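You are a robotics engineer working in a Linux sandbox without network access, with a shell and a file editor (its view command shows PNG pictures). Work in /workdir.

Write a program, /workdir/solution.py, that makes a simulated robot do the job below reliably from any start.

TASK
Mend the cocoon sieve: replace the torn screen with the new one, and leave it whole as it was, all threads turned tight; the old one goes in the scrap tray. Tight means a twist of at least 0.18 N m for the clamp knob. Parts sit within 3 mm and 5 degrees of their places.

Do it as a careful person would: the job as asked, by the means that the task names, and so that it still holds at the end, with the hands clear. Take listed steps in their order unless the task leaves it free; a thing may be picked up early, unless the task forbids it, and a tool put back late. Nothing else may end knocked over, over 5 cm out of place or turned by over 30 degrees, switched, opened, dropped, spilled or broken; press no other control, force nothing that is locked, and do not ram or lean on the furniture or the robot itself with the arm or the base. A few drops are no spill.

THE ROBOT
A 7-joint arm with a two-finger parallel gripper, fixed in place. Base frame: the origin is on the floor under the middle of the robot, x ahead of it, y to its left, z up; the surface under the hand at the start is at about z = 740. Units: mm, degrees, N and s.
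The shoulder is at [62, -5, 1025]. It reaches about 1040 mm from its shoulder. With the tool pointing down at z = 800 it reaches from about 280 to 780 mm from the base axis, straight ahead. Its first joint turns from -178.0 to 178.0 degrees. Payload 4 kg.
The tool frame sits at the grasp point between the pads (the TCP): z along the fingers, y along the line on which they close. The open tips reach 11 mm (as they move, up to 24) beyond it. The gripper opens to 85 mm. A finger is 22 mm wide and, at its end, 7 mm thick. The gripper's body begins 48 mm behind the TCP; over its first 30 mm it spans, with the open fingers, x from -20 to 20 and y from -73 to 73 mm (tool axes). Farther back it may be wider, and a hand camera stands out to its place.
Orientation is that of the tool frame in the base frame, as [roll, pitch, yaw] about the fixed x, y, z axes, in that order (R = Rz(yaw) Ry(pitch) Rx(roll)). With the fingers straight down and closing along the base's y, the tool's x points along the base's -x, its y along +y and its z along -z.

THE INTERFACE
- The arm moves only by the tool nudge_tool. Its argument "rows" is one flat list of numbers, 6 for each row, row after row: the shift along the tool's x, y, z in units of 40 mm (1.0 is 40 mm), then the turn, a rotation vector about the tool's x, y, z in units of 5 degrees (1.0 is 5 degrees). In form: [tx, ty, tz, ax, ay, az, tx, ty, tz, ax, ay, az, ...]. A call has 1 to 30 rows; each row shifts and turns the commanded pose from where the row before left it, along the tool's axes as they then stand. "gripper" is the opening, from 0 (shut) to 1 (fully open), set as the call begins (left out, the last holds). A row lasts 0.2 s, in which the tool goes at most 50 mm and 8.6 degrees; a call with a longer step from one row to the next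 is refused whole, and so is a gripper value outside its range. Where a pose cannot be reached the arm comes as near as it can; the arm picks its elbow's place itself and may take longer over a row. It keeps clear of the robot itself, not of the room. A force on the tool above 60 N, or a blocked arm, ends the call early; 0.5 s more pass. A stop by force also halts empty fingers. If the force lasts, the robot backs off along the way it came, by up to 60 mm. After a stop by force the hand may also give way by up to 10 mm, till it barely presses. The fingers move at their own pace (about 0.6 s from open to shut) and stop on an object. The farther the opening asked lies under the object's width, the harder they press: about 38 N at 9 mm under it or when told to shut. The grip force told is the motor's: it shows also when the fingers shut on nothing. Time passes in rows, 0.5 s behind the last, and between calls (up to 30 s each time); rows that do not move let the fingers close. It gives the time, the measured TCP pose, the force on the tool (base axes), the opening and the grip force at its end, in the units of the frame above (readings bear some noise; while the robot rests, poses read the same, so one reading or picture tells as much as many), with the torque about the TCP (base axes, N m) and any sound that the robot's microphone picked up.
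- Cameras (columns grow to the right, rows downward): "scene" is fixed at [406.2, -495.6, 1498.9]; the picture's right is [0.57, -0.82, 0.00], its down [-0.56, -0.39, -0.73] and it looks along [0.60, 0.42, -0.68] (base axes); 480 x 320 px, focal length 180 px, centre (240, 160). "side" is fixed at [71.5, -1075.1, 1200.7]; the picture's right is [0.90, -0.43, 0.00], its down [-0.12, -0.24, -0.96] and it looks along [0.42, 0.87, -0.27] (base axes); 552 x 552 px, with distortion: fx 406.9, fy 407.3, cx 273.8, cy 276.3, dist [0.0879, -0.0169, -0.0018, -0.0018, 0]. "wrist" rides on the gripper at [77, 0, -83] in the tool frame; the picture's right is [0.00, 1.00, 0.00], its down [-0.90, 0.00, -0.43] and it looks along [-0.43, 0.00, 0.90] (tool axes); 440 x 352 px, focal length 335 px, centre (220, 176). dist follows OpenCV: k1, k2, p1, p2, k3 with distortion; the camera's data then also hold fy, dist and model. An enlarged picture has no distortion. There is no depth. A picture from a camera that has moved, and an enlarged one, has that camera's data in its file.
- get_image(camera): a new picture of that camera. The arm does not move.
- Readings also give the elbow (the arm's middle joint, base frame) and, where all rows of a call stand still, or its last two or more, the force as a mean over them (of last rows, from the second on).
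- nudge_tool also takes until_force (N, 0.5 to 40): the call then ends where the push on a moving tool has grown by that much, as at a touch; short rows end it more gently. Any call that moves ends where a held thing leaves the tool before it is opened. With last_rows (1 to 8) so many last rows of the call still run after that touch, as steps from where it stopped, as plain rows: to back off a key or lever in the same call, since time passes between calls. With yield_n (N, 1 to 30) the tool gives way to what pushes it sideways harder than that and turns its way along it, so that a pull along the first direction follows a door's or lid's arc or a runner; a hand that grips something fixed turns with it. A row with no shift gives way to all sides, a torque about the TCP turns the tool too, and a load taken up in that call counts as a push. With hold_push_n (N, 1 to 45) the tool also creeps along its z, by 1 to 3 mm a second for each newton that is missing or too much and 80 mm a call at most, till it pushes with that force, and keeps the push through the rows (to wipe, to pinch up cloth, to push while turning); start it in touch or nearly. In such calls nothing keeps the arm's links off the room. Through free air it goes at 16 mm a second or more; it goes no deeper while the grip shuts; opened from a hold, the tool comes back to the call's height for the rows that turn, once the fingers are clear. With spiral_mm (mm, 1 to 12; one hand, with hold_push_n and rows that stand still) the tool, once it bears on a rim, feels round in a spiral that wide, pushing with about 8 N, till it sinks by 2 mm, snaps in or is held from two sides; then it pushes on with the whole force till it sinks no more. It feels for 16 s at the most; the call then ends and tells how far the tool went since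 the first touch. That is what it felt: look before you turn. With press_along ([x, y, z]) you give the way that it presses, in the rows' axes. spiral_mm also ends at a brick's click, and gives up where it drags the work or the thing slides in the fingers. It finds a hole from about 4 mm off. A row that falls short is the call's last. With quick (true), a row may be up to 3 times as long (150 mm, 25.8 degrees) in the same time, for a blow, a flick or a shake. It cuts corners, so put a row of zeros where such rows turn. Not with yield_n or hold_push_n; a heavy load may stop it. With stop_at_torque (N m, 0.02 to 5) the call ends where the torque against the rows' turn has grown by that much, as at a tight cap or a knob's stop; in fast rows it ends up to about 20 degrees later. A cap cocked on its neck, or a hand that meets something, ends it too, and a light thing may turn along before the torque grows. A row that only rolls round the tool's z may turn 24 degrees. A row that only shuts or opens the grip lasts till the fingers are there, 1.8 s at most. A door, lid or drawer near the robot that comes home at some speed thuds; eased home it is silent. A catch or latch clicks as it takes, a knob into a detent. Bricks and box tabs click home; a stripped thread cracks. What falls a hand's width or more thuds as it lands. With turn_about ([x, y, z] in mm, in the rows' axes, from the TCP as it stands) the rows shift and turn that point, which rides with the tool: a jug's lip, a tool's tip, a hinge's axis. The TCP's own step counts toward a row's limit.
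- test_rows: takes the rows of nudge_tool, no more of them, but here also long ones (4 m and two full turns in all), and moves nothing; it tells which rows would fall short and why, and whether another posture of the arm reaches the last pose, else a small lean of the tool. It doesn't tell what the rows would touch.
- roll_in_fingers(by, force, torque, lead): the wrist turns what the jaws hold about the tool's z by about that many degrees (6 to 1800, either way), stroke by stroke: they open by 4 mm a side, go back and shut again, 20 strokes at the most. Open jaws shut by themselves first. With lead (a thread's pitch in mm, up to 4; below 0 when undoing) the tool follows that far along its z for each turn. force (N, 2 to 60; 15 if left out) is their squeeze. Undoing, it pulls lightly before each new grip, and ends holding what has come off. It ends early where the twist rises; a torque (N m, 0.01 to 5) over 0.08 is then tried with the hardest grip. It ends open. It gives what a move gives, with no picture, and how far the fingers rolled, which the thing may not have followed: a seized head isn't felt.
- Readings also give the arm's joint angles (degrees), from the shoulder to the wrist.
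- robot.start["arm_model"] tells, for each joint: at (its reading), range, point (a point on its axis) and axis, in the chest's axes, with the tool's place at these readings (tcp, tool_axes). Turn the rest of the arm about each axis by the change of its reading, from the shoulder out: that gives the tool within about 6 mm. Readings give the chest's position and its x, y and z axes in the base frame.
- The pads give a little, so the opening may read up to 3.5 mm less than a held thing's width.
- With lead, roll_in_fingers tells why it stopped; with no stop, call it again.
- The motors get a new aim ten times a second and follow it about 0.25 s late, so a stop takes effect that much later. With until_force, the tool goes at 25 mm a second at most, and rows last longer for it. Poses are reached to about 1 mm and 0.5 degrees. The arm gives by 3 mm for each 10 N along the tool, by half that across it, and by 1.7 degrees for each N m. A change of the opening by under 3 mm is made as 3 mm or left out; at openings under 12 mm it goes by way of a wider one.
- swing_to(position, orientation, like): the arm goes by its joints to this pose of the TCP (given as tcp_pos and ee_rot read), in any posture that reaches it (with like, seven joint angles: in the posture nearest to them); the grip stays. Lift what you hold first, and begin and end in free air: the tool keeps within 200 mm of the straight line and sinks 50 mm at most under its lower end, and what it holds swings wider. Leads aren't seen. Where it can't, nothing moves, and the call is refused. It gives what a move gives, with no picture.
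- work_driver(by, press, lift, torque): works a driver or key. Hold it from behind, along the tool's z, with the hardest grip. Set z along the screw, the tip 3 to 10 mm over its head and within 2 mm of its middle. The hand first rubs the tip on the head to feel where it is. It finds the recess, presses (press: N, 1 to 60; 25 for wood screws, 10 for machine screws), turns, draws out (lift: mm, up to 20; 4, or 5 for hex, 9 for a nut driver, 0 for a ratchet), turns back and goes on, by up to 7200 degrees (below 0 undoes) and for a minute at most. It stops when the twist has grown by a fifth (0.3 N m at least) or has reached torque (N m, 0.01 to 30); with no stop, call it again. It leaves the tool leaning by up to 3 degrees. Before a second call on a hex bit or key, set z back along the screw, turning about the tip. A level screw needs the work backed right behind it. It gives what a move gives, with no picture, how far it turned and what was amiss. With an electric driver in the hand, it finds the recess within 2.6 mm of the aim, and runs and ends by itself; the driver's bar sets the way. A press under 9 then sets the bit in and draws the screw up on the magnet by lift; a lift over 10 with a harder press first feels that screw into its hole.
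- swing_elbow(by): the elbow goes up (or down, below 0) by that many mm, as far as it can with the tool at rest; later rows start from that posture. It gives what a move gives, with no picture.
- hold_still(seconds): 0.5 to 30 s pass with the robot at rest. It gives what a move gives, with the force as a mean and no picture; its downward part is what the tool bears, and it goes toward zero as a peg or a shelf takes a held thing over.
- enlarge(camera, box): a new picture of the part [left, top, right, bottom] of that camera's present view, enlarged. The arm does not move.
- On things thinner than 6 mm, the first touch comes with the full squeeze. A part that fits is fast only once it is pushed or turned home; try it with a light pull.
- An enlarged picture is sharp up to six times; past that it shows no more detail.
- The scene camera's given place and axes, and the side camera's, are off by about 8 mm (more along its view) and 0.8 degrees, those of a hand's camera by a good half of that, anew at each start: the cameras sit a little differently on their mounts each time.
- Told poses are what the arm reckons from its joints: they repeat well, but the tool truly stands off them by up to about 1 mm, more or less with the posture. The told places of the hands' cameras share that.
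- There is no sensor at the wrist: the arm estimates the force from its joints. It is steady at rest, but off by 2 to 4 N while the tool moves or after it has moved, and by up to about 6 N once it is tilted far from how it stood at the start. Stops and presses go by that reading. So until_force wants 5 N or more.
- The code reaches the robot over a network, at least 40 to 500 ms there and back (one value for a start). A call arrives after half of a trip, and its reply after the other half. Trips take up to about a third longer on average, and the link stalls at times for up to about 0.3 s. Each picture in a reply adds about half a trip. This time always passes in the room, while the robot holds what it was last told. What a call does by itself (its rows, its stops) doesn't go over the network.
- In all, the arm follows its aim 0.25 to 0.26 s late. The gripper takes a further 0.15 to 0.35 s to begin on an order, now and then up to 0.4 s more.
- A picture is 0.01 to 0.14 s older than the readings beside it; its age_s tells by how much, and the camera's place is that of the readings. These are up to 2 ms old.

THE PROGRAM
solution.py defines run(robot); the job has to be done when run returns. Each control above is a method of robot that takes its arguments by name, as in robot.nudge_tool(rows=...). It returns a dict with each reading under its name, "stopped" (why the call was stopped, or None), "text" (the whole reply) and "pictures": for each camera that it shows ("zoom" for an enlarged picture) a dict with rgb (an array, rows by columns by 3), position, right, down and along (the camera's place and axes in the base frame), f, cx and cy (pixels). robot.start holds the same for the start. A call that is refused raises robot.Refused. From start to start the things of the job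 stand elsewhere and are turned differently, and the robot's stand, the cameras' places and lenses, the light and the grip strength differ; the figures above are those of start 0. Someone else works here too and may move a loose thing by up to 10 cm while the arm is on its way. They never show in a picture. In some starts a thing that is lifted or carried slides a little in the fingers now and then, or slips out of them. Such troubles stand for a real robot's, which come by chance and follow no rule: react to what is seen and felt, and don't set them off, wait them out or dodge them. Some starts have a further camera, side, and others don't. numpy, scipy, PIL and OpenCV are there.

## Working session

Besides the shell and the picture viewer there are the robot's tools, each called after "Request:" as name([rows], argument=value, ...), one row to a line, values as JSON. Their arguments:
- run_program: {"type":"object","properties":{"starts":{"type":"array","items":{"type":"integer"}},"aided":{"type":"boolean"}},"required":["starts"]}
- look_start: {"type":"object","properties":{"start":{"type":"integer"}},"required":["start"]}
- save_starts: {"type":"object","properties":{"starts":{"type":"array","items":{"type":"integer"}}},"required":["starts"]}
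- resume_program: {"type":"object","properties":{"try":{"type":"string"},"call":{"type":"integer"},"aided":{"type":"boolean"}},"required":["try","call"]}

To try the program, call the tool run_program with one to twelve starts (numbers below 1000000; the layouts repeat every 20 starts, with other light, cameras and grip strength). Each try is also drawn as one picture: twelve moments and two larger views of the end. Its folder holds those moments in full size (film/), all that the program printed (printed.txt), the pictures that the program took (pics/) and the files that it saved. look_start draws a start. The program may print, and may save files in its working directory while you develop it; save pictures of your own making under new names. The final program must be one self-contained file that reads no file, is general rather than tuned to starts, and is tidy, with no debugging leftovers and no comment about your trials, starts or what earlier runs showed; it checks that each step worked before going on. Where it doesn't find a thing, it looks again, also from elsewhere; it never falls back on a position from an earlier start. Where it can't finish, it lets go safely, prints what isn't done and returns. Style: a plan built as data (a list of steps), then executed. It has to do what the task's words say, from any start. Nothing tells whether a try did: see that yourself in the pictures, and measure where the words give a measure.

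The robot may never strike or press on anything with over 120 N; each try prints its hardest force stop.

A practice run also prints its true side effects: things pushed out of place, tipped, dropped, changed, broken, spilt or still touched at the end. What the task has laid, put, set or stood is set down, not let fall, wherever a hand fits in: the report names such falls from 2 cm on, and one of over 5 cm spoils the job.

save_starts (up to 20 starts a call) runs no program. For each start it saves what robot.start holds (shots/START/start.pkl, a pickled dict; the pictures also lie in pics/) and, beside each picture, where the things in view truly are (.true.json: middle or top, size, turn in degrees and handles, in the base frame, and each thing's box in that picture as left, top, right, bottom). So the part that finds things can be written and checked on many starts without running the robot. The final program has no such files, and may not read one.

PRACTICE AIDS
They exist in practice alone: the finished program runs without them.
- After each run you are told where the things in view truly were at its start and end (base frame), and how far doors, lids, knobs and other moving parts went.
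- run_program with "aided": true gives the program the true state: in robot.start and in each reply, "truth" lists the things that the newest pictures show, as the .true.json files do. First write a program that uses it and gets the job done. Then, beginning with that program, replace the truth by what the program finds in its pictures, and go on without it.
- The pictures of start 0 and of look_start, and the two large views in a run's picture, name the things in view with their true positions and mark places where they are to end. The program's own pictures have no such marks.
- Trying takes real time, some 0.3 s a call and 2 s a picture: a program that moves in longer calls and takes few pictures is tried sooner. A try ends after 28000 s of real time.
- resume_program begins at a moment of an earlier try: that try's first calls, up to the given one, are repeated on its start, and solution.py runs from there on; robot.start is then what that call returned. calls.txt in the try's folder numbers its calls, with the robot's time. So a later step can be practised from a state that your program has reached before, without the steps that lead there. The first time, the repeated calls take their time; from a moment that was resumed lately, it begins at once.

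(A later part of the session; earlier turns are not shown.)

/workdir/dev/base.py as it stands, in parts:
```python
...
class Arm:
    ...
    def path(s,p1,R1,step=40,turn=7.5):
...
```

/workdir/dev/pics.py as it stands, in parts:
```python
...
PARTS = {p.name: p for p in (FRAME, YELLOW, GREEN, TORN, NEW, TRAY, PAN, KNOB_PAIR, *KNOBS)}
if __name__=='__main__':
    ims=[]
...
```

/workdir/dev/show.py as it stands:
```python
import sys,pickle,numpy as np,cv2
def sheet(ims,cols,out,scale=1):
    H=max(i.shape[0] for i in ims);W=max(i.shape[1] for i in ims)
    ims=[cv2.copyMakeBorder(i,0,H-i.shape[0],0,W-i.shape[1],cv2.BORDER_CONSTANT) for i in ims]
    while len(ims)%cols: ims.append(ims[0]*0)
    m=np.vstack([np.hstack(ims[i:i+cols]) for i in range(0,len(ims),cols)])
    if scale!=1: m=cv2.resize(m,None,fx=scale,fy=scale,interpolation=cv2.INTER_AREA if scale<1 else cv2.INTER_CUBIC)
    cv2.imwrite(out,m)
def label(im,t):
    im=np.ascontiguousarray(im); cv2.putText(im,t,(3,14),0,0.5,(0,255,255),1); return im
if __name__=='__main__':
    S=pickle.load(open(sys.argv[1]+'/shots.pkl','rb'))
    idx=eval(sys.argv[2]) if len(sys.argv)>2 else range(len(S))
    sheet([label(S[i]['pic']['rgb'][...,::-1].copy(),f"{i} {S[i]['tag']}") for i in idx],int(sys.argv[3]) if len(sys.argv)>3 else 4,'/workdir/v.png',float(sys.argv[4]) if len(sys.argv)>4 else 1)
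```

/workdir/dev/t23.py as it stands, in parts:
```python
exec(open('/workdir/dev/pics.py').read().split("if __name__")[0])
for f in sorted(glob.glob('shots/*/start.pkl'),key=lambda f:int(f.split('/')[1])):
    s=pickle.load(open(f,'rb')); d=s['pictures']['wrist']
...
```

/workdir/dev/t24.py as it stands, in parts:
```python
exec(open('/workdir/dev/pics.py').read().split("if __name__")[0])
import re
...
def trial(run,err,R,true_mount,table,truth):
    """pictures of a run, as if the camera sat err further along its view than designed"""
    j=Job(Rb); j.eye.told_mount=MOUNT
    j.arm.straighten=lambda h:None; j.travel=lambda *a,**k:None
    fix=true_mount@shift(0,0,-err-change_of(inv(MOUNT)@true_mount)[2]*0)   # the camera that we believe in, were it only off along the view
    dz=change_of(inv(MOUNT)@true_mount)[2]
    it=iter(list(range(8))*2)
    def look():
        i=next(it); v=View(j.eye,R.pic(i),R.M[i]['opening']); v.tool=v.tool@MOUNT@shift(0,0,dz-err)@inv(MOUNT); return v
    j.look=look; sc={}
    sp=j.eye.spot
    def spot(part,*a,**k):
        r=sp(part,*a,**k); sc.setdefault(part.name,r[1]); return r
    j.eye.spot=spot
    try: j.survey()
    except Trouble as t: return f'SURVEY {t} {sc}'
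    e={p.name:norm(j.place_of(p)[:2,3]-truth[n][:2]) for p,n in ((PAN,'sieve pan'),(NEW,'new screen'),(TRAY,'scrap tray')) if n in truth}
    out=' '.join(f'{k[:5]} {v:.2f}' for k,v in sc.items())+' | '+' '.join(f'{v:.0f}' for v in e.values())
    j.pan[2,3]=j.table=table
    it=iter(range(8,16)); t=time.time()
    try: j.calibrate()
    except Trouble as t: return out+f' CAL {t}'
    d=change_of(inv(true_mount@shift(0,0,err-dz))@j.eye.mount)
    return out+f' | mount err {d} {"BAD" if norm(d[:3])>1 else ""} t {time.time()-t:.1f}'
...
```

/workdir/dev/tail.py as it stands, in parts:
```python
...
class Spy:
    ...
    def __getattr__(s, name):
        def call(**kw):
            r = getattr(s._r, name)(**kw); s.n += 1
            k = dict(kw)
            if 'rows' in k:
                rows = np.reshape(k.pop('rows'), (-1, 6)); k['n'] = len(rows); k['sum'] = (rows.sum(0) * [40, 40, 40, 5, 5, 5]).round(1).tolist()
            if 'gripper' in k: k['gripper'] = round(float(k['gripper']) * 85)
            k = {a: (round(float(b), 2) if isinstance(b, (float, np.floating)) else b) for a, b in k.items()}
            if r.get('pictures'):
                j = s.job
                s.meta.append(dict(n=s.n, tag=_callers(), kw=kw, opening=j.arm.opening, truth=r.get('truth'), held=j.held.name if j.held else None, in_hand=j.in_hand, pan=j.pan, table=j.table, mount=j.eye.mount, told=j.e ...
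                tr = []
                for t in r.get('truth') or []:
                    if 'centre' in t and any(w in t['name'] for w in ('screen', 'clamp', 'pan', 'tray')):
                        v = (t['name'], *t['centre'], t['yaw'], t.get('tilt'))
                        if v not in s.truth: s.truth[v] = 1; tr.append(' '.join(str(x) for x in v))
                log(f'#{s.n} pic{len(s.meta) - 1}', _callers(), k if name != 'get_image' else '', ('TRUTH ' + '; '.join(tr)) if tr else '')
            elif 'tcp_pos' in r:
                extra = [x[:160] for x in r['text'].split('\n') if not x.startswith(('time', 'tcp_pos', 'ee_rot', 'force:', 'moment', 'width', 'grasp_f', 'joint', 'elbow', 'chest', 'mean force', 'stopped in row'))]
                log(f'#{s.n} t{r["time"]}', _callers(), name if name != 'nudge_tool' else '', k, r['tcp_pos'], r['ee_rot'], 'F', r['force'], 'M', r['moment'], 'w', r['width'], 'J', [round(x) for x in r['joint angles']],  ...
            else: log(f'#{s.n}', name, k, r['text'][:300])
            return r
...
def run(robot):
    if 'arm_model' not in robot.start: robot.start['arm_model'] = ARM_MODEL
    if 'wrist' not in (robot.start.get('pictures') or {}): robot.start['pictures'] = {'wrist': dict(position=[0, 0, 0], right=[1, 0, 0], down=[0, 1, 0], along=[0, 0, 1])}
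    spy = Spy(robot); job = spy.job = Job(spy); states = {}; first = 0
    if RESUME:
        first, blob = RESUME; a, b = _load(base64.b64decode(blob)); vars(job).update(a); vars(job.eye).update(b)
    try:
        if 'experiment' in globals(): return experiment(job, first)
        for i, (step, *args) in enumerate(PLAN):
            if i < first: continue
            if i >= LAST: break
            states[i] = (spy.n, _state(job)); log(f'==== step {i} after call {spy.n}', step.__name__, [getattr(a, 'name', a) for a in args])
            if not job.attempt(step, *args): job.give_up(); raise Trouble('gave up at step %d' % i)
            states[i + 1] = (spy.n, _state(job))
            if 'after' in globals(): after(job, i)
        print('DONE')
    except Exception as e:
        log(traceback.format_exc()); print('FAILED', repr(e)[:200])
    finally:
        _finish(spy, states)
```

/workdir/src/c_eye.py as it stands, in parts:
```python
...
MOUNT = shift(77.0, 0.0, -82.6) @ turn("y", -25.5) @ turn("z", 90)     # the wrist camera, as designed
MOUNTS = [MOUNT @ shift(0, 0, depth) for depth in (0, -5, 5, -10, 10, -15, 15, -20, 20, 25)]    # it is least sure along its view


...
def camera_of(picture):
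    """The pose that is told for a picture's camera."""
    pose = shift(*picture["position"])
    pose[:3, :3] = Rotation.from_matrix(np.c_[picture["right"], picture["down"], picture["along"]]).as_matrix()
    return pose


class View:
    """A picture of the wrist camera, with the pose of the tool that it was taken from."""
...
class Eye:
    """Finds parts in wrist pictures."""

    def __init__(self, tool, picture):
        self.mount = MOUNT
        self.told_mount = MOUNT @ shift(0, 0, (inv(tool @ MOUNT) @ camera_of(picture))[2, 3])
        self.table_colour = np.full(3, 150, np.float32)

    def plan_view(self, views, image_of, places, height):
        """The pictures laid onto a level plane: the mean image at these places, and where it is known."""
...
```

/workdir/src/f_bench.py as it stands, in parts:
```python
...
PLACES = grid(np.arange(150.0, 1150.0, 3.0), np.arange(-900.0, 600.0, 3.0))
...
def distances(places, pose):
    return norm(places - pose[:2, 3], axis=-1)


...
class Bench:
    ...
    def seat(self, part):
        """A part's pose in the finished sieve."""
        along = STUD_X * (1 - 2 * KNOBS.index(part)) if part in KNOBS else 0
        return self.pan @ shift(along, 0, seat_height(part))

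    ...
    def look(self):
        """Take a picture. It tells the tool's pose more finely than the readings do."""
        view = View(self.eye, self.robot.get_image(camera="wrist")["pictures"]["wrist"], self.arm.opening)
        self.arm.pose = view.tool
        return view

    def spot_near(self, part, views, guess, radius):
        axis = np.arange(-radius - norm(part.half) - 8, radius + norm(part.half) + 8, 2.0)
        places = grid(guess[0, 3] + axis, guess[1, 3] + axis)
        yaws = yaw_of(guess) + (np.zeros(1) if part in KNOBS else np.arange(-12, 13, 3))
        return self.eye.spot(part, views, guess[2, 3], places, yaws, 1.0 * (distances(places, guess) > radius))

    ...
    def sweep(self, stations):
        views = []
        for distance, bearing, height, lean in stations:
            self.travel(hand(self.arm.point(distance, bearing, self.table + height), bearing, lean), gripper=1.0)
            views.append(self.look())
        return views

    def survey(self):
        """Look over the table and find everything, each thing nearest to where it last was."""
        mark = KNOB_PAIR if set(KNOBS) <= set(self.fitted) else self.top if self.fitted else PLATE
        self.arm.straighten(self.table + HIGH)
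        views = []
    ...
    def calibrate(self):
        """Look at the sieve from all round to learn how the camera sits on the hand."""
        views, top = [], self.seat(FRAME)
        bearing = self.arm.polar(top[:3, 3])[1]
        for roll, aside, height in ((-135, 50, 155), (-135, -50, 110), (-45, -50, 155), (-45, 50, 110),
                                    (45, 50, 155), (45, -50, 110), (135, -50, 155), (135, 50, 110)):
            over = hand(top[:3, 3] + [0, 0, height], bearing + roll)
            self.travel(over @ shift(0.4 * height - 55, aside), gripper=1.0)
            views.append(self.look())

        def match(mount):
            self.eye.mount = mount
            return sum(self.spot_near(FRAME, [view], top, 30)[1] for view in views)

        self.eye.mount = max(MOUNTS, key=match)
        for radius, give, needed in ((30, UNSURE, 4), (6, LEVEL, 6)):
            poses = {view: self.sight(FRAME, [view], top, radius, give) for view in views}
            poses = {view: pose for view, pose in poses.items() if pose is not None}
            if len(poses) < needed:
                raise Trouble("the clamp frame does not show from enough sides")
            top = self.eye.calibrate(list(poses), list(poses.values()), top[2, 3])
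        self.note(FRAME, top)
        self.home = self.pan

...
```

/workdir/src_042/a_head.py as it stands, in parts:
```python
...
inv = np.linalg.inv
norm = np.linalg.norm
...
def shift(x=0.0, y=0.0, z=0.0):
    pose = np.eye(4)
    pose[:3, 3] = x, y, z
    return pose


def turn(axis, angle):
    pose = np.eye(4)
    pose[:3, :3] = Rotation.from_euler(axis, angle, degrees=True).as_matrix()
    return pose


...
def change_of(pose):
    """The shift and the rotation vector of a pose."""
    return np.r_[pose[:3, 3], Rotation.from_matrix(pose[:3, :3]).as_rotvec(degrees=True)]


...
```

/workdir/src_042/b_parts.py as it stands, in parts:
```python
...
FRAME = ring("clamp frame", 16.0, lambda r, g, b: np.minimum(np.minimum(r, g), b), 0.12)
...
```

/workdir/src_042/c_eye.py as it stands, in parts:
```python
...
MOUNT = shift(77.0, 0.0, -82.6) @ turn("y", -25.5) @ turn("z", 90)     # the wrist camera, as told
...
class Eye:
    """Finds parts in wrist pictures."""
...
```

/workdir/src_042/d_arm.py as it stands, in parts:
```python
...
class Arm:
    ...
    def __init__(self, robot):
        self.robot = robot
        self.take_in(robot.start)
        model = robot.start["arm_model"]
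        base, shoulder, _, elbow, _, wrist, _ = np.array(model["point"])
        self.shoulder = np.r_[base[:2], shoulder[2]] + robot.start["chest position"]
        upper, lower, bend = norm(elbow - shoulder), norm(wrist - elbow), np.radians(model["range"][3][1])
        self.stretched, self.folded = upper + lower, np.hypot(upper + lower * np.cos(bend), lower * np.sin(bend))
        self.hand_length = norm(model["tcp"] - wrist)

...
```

```bash
cd /workdir && sed -i 's/it=iter(list(range(8))\*2)/it=iter(list(range(8))*3)/' dev/t24.py && (OMP_NUM_THREADS=1 timeout 570 python3 dev/t24.py 0 '(0,15)' > /tmp/a0.txt 2>&1 & OMP_NUM_THREADS=1 timeout 570 python3 dev/t24.py 1 '(0,15)' > /tmp/a1.txt 2>&1; wait); cat /tmp/a0.txt /tmp/a1.txt | sed 's/mount err.*\]//' | cut -c1-200
```

```text
039_start88 0 sieve 0.82 new s 0.83 scrap 0.90 | 2 4 |   t 9.0
039_start88 15 sieve 0.79 new s 0.80 scrap 0.81 | 2 7 |   t 8.5
039_start93 0 sieve 0.80 new s 0.85 scrap 0.91 | 5 4 |   t 8.3
039_start93 15 sieve 0.80 new s 0.82 scrap 0.89 | 6 3 |   t 6.2
039_start96 0 sieve 0.79 new s 0.82 scrap 0.96 | 6 8 |   t 6.2
039_start96 15 sieve 0.71 new s 0.76 scrap 0.92 | 5 5 |   t 7.4
039_start98 0 sieve 0.79 new s 0.85 scrap 0.93 | 2 2 |   t 6.4
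039_start98 15 sieve 0.64 new s 0.79 scrap 0.91 | 4 2 |   t 6.5
041_start200 0 sieve 0.85 new s 0.85 scrap 0.93 | 4 2 |   t 7.7
041_start200 15 sieve 0.75 new s 0.81 scrap 0.86 | 4 6 |   t 7.8
041_start202 0 sieve 0.81 new s 0.77 scrap 0.92 | 2 1 |   t 9.3
041_start202 15 sieve 0.73 new s 0.69 scrap 0.92 | 3 6 |   t 7.8
041_start204 0 sieve 0.82 new s 0.87 scrap 0.84 | 5 5 |   t 8.8
041_start204 15 sieve 0.73 new s 0.82 scrap 0.64 | 5 8 |   t 8.4
041_start206 0 sieve 0.79 new s 0.79 scrap 0.87 | 8 7 |   t 9.2
041_start206 15 sieve 0.71 new s 0.75 scrap 0.88 | 5 12 |   t 9.1
041_start209 0 sieve 0.80 new s 0.87 scrap 0.89 | 4 5 |   t 8.6
041_start209 15 sieve 0.81 new s 0.81 scrap 0.81 | 4 9 |   t 7.4
042_start208 0 sieve 0.83 new s 0.84 scrap 0.96 | 5 7 |   t 8.8
042_start208 15 sieve 0.73 new s 0.77 scrap 0.88 | 5 3 |   t 7.8
042_start213 0 sieve 0.84 new s 0.86 scrap 0.92 | 4 6 |   t 8.8
042_start213 15 sieve 0.77 new s 0.83 scrap 0.81 | 2 9 |   t 9.3
042_start216 0 sieve 0.79 new s 0.85 scrap 0.93 | 4 4 |   t 9.0
042_start216 15 sieve 0.70 new s 0.79 scrap 0.87 | 2 3 |   t 7.7
042_start218 0 sieve 0.80 new s 0.85 scrap 0.96 | 4 5 |   t 7.5
042_start218 15 sieve 0.66 new s 0.78 scrap 0.91 | 4 5 |   t 8.0
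039_start92 0 sieve 0.85 new s 0.79 scrap 0.93 | 3 8 |   t 9.4
039_start92 15 sieve 0.81 new s 0.78 scrap 0.86 | 6 5 |   t 8.4
039_start95 0 sieve 0.85 new s 0.84 scrap 0.88 | 4 6 |   t 7.2
039_start95 15 sieve 0.75 new s 0.83 scrap 0.83 | 4 5 |   t 6.1
039_start97 0 sieve 0.77 new s 0.79 scrap 0.93 | 8 7 |   t 6.1
039_start97 15 sieve 0.68 new s 0.72 scrap 0.86 | 8 9 |   t 6.6
039_start99 0 sieve 0.77 new s 0.73 scrap 0.94 | 5 7 |   t 7.6
039_start99 15 sieve 0.63 new s 0.71 scrap 0.90 | 7 2 |   t 6.8
041_start201 0 sieve 0.78 new s 0.82 scrap 0.90 | 1 4 |   t 7.9
041_start201 15 sieve 0.70 new s 0.76 scrap 0.84 | 3 1 |   t 7.1
041_start203 0 sieve 0.83 new s 0.85 scrap 0.94 | 5 3 |   t 8.5
041_start203 15 sieve 0.74 new s 0.75 scrap 0.79 | 3 7 |   t 7.9
041_start205 0 sieve 0.77 new s 0.81 scrap 0.95 | 4 11 |   t 8.7
041_start205 15 sieve 0.65 new s 0.78 scrap 0.86 | 7 7 |   t 7.5
041_start207 0 sieve 0.83 new s 0.72 scrap 0.89 | 8 11 |   t 8.9
041_start207 15 sieve 0.67 new s 0.71 scrap 0.81 | 8 7 |   t 8.9
041_start210 0 sieve 0.81 new s 0.86 scrap 0.91 | 2 1 |   t 8.3
041_start210 15 sieve 0.76 new s 0.83 scrap 0.86 | 3 3 |   t 8.4
041_start214 0 sieve 0.80 new s 0.86 scrap 0.93 | 7 10 |   t 7.8
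041_start214 15 sieve 0.79 new s 0.80 scrap 0.84 | 10 14 |   t 9.6
042_start212 0 sieve 0.83 new s 0.83 scrap 0.92 | 7 9 |   t 7.1
042_start212 15 sieve 0.74 new s 0.76 scrap 0.87 | 9 7 |   t 8.9
042_start215 0 sieve 0.83 new s 0.82 scrap 0.91 | 9 9 |   t 9.6
042_start215 15 sieve 0.65 new s 0.73 scrap 0.91 | 4 6 |   t 8.5
042_start217 0 sieve 0.80 new s 0.85 scrap 0.96 | 3 3 |   t 8.6
042_start217 15 sieve 0.69 new s 0.83 scrap 0.93 | 3 0 |   t 8.7
042_start219 0 sieve 0.72 new s 0.75 scrap 0.93 | 3 3 |   t 8.7
042_start219 15 sieve 0.63 new s 0.71 scrap 0.89 | 1 4 |   t 7.5
```

Request:
save_starts(starts=[300,301,302,303,304,305,306,307,308,309,310,311,312,313,314,315,316,317,318,319])

```text
shots/300: start.pkl, pics/000_scene.true.json, pics/000_wrist.true.json, pics/000_side.true.json
shots/301: start.pkl, pics/000_scene.true.json, pics/000_wrist.true.json, pics/000_side.true.json
shots/302: start.pkl, pics/000_scene.true.json, pics/000_wrist.true.json, pics/000_side.true.json
shots/303: start.pkl, pics/000_scene.true.json, pics/000_wrist.true.json, pics/000_side.true.json
shots/304: start.pkl, pics/000_scene.true.json, pics/000_wrist.true.json, pics/000_side.true.json
shots/305: start.pkl, pics/000_scene.true.json, pics/000_wrist.true.json, pics/000_side.true.json
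shots/306: start.pkl, pics/000_scene.true.json, pics/000_wrist.true.json, pics/000_side.true.json
shots/307: start.pkl, pics/000_scene.true.json, pics/000_wrist.true.json, pics/000_side.true.json
shots/308: start.pkl, pics/000_scene.true.json, pics/000_wrist.true.json, pics/000_side.true.json
shots/309: start.pkl, pics/000_scene.true.json, pics/000_wrist.true.json, pics/000_side.true.json
shots/310: start.pkl, pics/000_scene.true.json, pics/000_wrist.true.json, pics/000_side.true.json
shots/311: start.pkl, pics/000_scene.true.json, pics/000_wrist.true.json, pics/000_side.true.json
shots/312: start.pkl, pics/000_scene.true.json, pics/000_wrist.true.json, pics/000_side.true.json
shots/313: start.pkl, pics/000_scene.true.json, pics/000_wrist.true.json, pics/000_side.true.json
shots/314: start.pkl, pics/000_scene.true.json, pics/000_wrist.true.json, pics/000_side.true.json
shots/315: start.pkl, pics/000_scene.true.json, pics/000_wrist.true.json, pics/000_side.true.json
shots/316: start.pkl, pics/000_scene.true.json, pics/000_wrist.true.json, pics/000_side.true.json
shots/317: start.pkl, pics/000_scene.true.json, pics/000_wrist.true.json, pics/000_side.true.json
shots/318: start.pkl, pics/000_scene.true.json, pics/000_wrist.true.json, pics/000_side.true.json
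shots/319: start.pkl, pics/000_scene.true.json, pics/000_wrist.true.json, pics/000_side.true.json
```

Request:
save_starts(starts=[320,321,322,323,324,325,326,327,328,329,330,331,332,333,334,335,336,337,338,339])

```text
shots/320: start.pkl, pics/000_scene.true.json, pics/000_wrist.true.json, pics/000_side.true.json
shots/321: start.pkl, pics/000_scene.true.json, pics/000_wrist.true.json, pics/000_side.true.json
shots/322: start.pkl, pics/000_scene.true.json, pics/000_wrist.true.json, pics/000_side.true.json
shots/323: start.pkl, pics/000_scene.true.json, pics/000_wrist.true.json, pics/000_side.true.json
shots/324: start.pkl, pics/000_scene.true.json, pics/000_wrist.true.json, pics/000_side.true.json
shots/325: start.pkl, pics/000_scene.true.json, pics/000_wrist.true.json, pics/000_side.true.json
shots/326: start.pkl, pics/000_scene.true.json, pics/000_wrist.true.json, pics/000_side.true.json
shots/327: start.pkl, pics/000_scene.true.json, pics/000_wrist.true.json, pics/000_side.true.json
shots/328: start.pkl, pics/000_scene.true.json, pics/000_wrist.true.json, pics/000_side.true.json
shots/329: start.pkl, pics/000_scene.true.json, pics/000_wrist.true.json, pics/000_side.true.json
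shots/330: start.pkl, pics/000_scene.true.json, pics/000_wrist.true.json, pics/000_side.true.json
shots/331: start.pkl, pics/000_scene.true.json, pics/000_wrist.true.json, pics/000_side.true.json
shots/332: start.pkl, pics/000_scene.true.json, pics/000_wrist.true.json, pics/000_side.true.json
shots/333: start.pkl, pics/000_scene.true.json, pics/000_wrist.true.json, pics/000_side.true.json
shots/334: start.pkl, pics/000_scene.true.json, pics/000_wrist.true.json, pics/000_side.true.json
shots/335: start.pkl, pics/000_scene.true.json, pics/000_wrist.true.json, pics/000_side.true.json
shots/336: start.pkl, pics/000_scene.true.json, pics/000_wrist.true.json, pics/000_side.true.json
shots/337: start.pkl, pics/000_scene.true.json, pics/000_wrist.true.json, pics/000_side.true.json
shots/338: start.pkl, pics/000_scene.true.json, pics/000_wrist.true.json, pics/000_side.true.json
shots/339: start.pkl, pics/000_scene.true.json, pics/000_wrist.true.json, pics/000_side.true.json
```

Request:
save_starts(starts=[340,341,342,343,344,345,346,347,348,349,350,351,352,353,354,355,356,357,358,359])

```text
shots/340: start.pkl, pics/000_scene.true.json, pics/000_wrist.true.json, pics/000_side.true.json
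shots/341: start.pkl, pics/000_scene.true.json, pics/000_wrist.true.json, pics/000_side.true.json
shots/342: start.pkl, pics/000_scene.true.json, pics/000_wrist.true.json, pics/000_side.true.json
shots/343: start.pkl, pics/000_scene.true.json, pics/000_wrist.true.json, pics/000_side.true.json
shots/344: start.pkl, pics/000_scene.true.json, pics/000_wrist.true.json, pics/000_side.true.json
shots/345: start.pkl, pics/000_scene.true.json, pics/000_wrist.true.json, pics/000_side.true.json
shots/346: start.pkl, pics/000_scene.true.json, pics/000_wrist.true.json, pics/000_side.true.json
shots/347: start.pkl, pics/000_scene.true.json, pics/000_wrist.true.json, pics/000_side.true.json
shots/348: start.pkl, pics/000_scene.true.json, pics/000_wrist.true.json, pics/000_side.true.json
shots/349: start.pkl, pics/000_scene.true.json, pics/000_wrist.true.json, pics/000_side.true.json
shots/350: start.pkl, pics/000_scene.true.json, pics/000_wrist.true.json, pics/000_side.true.json
shots/351: start.pkl, pics/000_scene.true.json, pics/000_wrist.true.json, pics/000_side.true.json
shots/352: start.pkl, pics/000_scene.true.json, pics/000_wrist.true.json, pics/000_side.true.json
shots/353: start.pkl, pics/000_scene.true.json, pics/000_wrist.true.json, pics/000_side.true.json
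shots/354: start.pkl, pics/000_scene.true.json, pics/000_wrist.true.json, pics/000_side.true.json
shots/355: start.pkl, pics/000_scene.true.json, pics/000_wrist.true.json, pics/000_side.true.json
shots/356: start.pkl, pics/000_scene.true.json, pics/000_wrist.true.json, pics/000_side.true.json
shots/357: start.pkl, pics/000_scene.true.json, pics/000_wrist.true.json, pics/000_side.true.json
shots/358: start.pkl, pics/000_scene.true.json, pics/000_wrist.true.json, pics/000_side.true.json
shots/359: start.pkl, pics/000_scene.true.json, pics/000_wrist.true.json, pics/000_side.true.json
```

Request:
save_starts(starts=[360,361,362,363,364,365,366,367,368,369,370,371,372,373,374,375,376,377,378,379])

```text
shots/360: start.pkl, pics/000_scene.true.json, pics/000_wrist.true.json, pics/000_side.true.json
shots/361: start.pkl, pics/000_scene.true.json, pics/000_wrist.true.json, pics/000_side.true.json
shots/362: start.pkl, pics/000_scene.true.json, pics/000_wrist.true.json, pics/000_side.true.json
shots/363: start.pkl, pics/000_scene.true.json, pics/000_wrist.true.json, pics/000_side.true.json
shots/364: start.pkl, pics/000_scene.true.json, pics/000_wrist.true.json, pics/000_side.true.json
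shots/365: start.pkl, pics/000_scene.true.json, pics/000_wrist.true.json, pics/000_side.true.json
shots/366: start.pkl, pics/000_scene.true.json, pics/000_wrist.true.json, pics/000_side.true.json
shots/367: start.pkl, pics/000_scene.true.json, pics/000_wrist.true.json, pics/000_side.true.json
shots/368: start.pkl, pics/000_scene.true.json, pics/000_wrist.true.json, pics/000_side.true.json
shots/369: start.pkl, pics/000_scene.true.json, pics/000_wrist.true.json, pics/000_side.true.json
shots/370: start.pkl, pics/000_scene.true.json, pics/000_wrist.true.json, pics/000_side.true.json
shots/371: start.pkl, pics/000_scene.true.json, pics/000_wrist.true.json, pics/000_side.true.json
shots/372: start.pkl, pics/000_scene.true.json, pics/000_wrist.true.json, pics/000_side.true.json
shots/373: start.pkl, pics/000_scene.true.json, pics/000_wrist.true.json, pics/000_side.true.json
shots/374: start.pkl, pics/000_scene.true.json, pics/000_wrist.true.json, pics/000_side.true.json
shots/375: start.pkl, pics/000_scene.true.json, pics/000_wrist.true.json, pics/000_side.true.json
shots/376: start.pkl, pics/000_scene.true.json, pics/000_wrist.true.json, pics/000_side.true.json
shots/377: start.pkl, pics/000_scene.true.json, pics/000_wrist.true.json, pics/000_side.true.json
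shots/378: start.pkl, pics/000_scene.true.json, pics/000_wrist.true.json, pics/000_side.true.json
shots/379: start.pkl, pics/000_scene.true.json, pics/000_wrist.true.json, pics/000_side.true.json
```

Request:
save_starts(starts=[380,381,382,383,384,385,386,387,388,389,390,391,392,393,394,395,396,397,398,399])

```text
shots/380: start.pkl, pics/000_scene.true.json, pics/000_wrist.true.json, pics/000_side.true.json
shots/381: start.pkl, pics/000_scene.true.json, pics/000_wrist.true.json, pics/000_side.true.json
shots/382: start.pkl, pics/000_scene.true.json, pics/000_wrist.true.json, pics/000_side.true.json
shots/383: start.pkl, pics/000_scene.true.json, pics/000_wrist.true.json, pics/000_side.true.json
shots/384: start.pkl, pics/000_scene.true.json, pics/000_wrist.true.json, pics/000_side.true.json
shots/385: start.pkl, pics/000_scene.true.json, pics/000_wrist.true.json, pics/000_side.true.json
shots/386: start.pkl, pics/000_scene.true.json, pics/000_wrist.true.json, pics/000_side.true.json
shots/387: start.pkl, pics/000_scene.true.json, pics/000_wrist.true.json, pics/000_side.true.json
shots/388: start.pkl, pics/000_scene.true.json, pics/000_wrist.true.json, pics/000_side.true.json
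shots/389: start.pkl, pics/000_scene.true.json, pics/000_wrist.true.json, pics/000_side.true.json
shots/390: start.pkl, pics/000_scene.true.json, pics/000_wrist.true.json, pics/000_side.true.json
shots/391: start.pkl, pics/000_scene.true.json, pics/000_wrist.true.json, pics/000_side.true.json
shots/392: start.pkl, pics/000_scene.true.json, pics/000_wrist.true.json, pics/000_side.true.json
shots/393: start.pkl, pics/000_scene.true.json, pics/000_wrist.true.json, pics/000_side.true.json
shots/394: start.pkl, pics/000_scene.true.json, pics/000_wrist.true.json, pics/000_side.true.json
shots/395: start.pkl, pics/000_scene.true.json, pics/000_wrist.true.json, pics/000_side.true.json
shots/396: start.pkl, pics/000_scene.true.json, pics/000_wrist.true.json, pics/000_side.true.json
shots/397: start.pkl, pics/000_scene.true.json, pics/000_wrist.true.json, pics/000_side.true.json
shots/398: start.pkl, pics/000_scene.true.json, pics/000_wrist.true.json, pics/000_side.true.json
shots/399: start.pkl, pics/000_scene.true.json, pics/000_wrist.true.json, pics/000_side.true.json
```

```bash
cd /workdir && cat > dev/t25.py <<'EOF'
exec(open('/workdir/dev/pics.py').read().split("if __name__")[0])
rows={}
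for f in sorted(glob.glob('shots/*/start.pkl'),key=lambda f:int(f.split('/')[1])):
    n=int(f.split('/')[1]); s=pickle.load(open(f,'rb')); d=s['pictures']['wrist']
    tool=shift(*s['tcp_pos'])@turn('xyz',s['ee_rot']); c=change_of(inv(MOUNT)@inv(tool)@camera_of(d))
    e=Eye(tool,d); v=View(e,d,85); rgb,known=e.plan_view([v],lambda v:v.rgb,PLACES,740.)
    m=known&(distances(PLACES,shift(550,-150,0))<380)&(PLACES[...,0]>260)
    col=np.median(rgb[m],0) if m.sum()>300 else np.full(3,np.nan)
    g=v.rgb.mean(-1); noise=np.median(abs(g-cv2.blur(g,(3,3))))
    gx=abs(np.diff(cv2.GaussianBlur(g,(1,5),0),axis=1)); g4=abs(g[:,4:]-g[:,:-4])
    sharp=np.percentile(gx,99.8)/np.percentile(g4,99.8)
    am=s['arm_model']
    rows[n]=np.r_[c[2],norm(c[:2]),norm(c[3:]),col.mean(),col[0]/col[1],col[2]/col[1],noise,sharp,(v.rgb.min(-1)>250).mean(),d['f'],s['chest position'][2],s['width'],len(s['pictures']),norm(np.subtract(am['point'][3],am['point'][1])),norm(np.subtract(am['tcp'],am['point'][5])),s['tcp_pos'][2],abs(s['joint angles'][2])]
N=np.array(list(rows)); A=np.array(list(rows.values()))
for k,name in enumerate('told_z told_xy told_rot bright r/g b/g noise sharp sat f chest width npics upper hand z0 J3'.split()):
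    o=np.argsort(np.nan_to_num(A[:,k],nan=np.nanmedian(A[:,k])))
    print(f'{name:9s} med {np.nanmedian(A[:,k]):.2f} low',' '.join(f'{N[i]}:{A[i,k]:.2f}' for i in o[:4]),' high',' '.join(f'{N[i]}:{A[i,k]:.2f}' for i in o[-5:]))
EOF
python3 dev/t25.py
```

```text
told_z    med 0.05 low 230:-0.37 311:-0.35 377:-0.35 378:-0.35  high 14:0.58 360:0.66 215:2.82 306:2.95 222:7.15
told_xy   med 0.46 low 389:0.13 364:0.14 385:0.14 303:0.17  high 353:0.80 302:0.81 6:0.85 318:0.86 393:0.87
told_rot  med 0.08 low 2:0.02 304:0.02 346:0.02 3:0.02  high 341:0.17 15:0.17 320:0.18 384:0.18 8:0.21
bright    med 135.54 low 340:103.70 233:103.72 303:106.67 209:107.33  high 395:170.83 311:171.94 381:175.49 300:181.26 399:187.13
r/g       med 1.04 low 308:0.95 398:0.96 319:0.97 341:0.97  high 323:1.12 339:1.12 315:1.13 340:1.14 359:1.15
b/g       med 0.92 low 345:0.83 5:0.86 339:0.86 11:0.87  high 352:0.98 335:0.99 4:0.99 308:0.99 344:0.99
noise     med 0.70 low 387:0.37 398:0.41 362:0.41 7:0.41  high 320:1.41 234:1.41 317:1.44 305:1.44 314:1.48
sharp     med 0.42 low 369:0.30 0:0.31 387:0.32 350:0.32  high 363:0.60 324:0.62 221:0.63 227:0.70 325:0.78
sat       med 0.00 low 0:0.00 1:0.00 2:0.00 7:0.00  high 228:0.03 325:0.03 379:0.04 300:0.05 399:0.05
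f         med 334.90 low 0:334.90 1:334.90 2:334.90 3:334.90  high 395:334.90 396:334.90 397:334.90 398:334.90 399:334.90
chest     med 1024.80 low 216:1024.60 18:1024.60 303:1024.60 304:1024.60  high 319:1025.00 215:1025.00 366:1025.00 361:1025.00 330:1025.00
width     med 85.20 low 221:85.00 322:85.00 309:85.00 232:85.00  high 344:85.30 392:85.30 393:85.30 390:85.30 399:85.30
npics     med 3.00 low 0:3.00 1:3.00 2:3.00 3:3.00  high 395:3.00 396:3.00 397:3.00 398:3.00 399:3.00
upper     med 420.78 low 0:420.71 371:420.72 307:420.72 14:420.72  high 228:420.88 343:420.88 225:420.88 201:420.91 333:420.92
hand      med 309.50 low 17:309.50 233:309.50 398:309.50 306:309.50  high 352:309.50 392:309.50 318:309.51 394:309.60 353:309.60
z0        med 1088.00 low 360:1036.90 356:1038.20 398:1038.30 354:1038.40  high 366:1145.80 393:1145.80 365:1146.20 375:1146.20 209:1146.30
J3        med 34.85 low 362:0.10 2:0.30 370:0.50 358:0.70  high 315:93.60 303:94.00 1:95.70 223:97.40 359:98.00
```

```bash
cd /workdir && python3 - <<'EOF'
import sys; sys.path.insert(0,'dev')
from edit import *
def rep(path, old, new):
    s=open(path).read(); assert s.count(old)==1,(path,old,s.count(old)); open(path,'w').write(s.replace(old,new))
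rep(C,'''MOUNTS = [MOUNT @ shift(0, 0, depth) for depth in (0, -5, 5, -10, 10, -15, 15, -20, 20, 25)]    # it is least sure along its view
''','''MOUNTS = [MOUNT @ shift(0, 0, depth) for depth in range(-25, 26, 5)]    # its place is least sure along its view
''')
rep(B,'''        views, top = [], self.seat(FRAME)
''','''        def match(mount):
            self.eye.mount = mount
            return sum(self.spot_near(FRAME, [view], top, 30)[1] for view in views)

        views, top = [], self.seat(FRAME)
''')
rep(B,'''            views.append(self.look())

        def match(mount):
            self.eye.mount = mount
            return sum(self.spot_near(FRAME, [view], top, 30)[1] for view in views)

        self.eye.mount = max''','''            views.append(self.look())
        self.eye.mount = max''')
EOF
sed -n '/def calibrate/,/self.home = self.pan/p' src/f_bench.py; OMP_NUM_THREADS=1 timeout 100 python3 dev/t24.py 1 '(-14,)' | head -3; python3 dev/build.py
```

```text
    def calibrate(self):
        """Look at the sieve from all round to learn how the camera sits on the hand."""
        def match(mount):
            self.eye.mount = mount
            return sum(self.spot_near(FRAME, [view], top, 30)[1] for view in views)

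        views, top = [], self.seat(FRAME)
        bearing = self.arm.polar(top[:3, 3])[1]
        for roll, aside, height in ((-135, 50, 155), (-135, -50, 110), (-45, -50, 155), (-45, 50, 110),
                                    (45, 50, 155), (45, -50, 110), (135, -50, 155), (135, 50, 110)):
            over = hand(top[:3, 3] + [0, 0, height], bearing + roll)
            self.travel(over @ shift(0.4 * height - 55, aside), gripper=1.0)
            views.append(self.look())
        self.eye.mount = max(MOUNTS, key=match)
        for radius, give, needed in ((30, UNSURE, 4), (6, LEVEL, 6)):
            poses = {view: self.sight(FRAME, [view], top, radius, give) for view in views}
            poses = {view: pose for view, pose in poses.items() if pose is not None}
            if len(poses) < needed:
                raise Trouble("the clamp frame does not show from enough sides")
            top = self.eye.calibrate(list(poses), list(poses.values()), top[2, 3])
        self.note(FRAME, top)
        self.home = self.pan
039_start92 -14 sieve 0.80 new s 0.77 scrap 0.84 | 0 10 | mount err [0.01 0.03 0.05 0.   0.   0.  ]  t 11.1
039_start95 -14 sieve 0.64 new s 0.77 scrap 0.72 | 6 8 | mount err [ 0.02 -0.04  0.01 -0.   -0.    0.  ]  t 10.9
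039_start97 -14 SURVEY not found: sieve {'sieve': np.float32(0.55318964), 'new screen': np.float32(0.690092), 'scrap tray': np.float32(0.79060674)}
Traceback (most recent call last):
  File "/workdir/dev/t24.py", line 39, in <module>
    for err in eval(sys.argv[2]): print(r,err,trial(r,err,R,tm,R.M[8]['table'],truth),flush=True)
                                  ~~~~~^^^^^^^^^^^^^^^^^^^^^^^^^^^^^^^^^^^^^^^^^^^^^^^^^^^^^^^^^^
BrokenPipeError: [Errno 32] Broken pipe
Exception ignored on flushing sys.stdout:
BrokenPipeError: [Errno 32] Broken pipe
```

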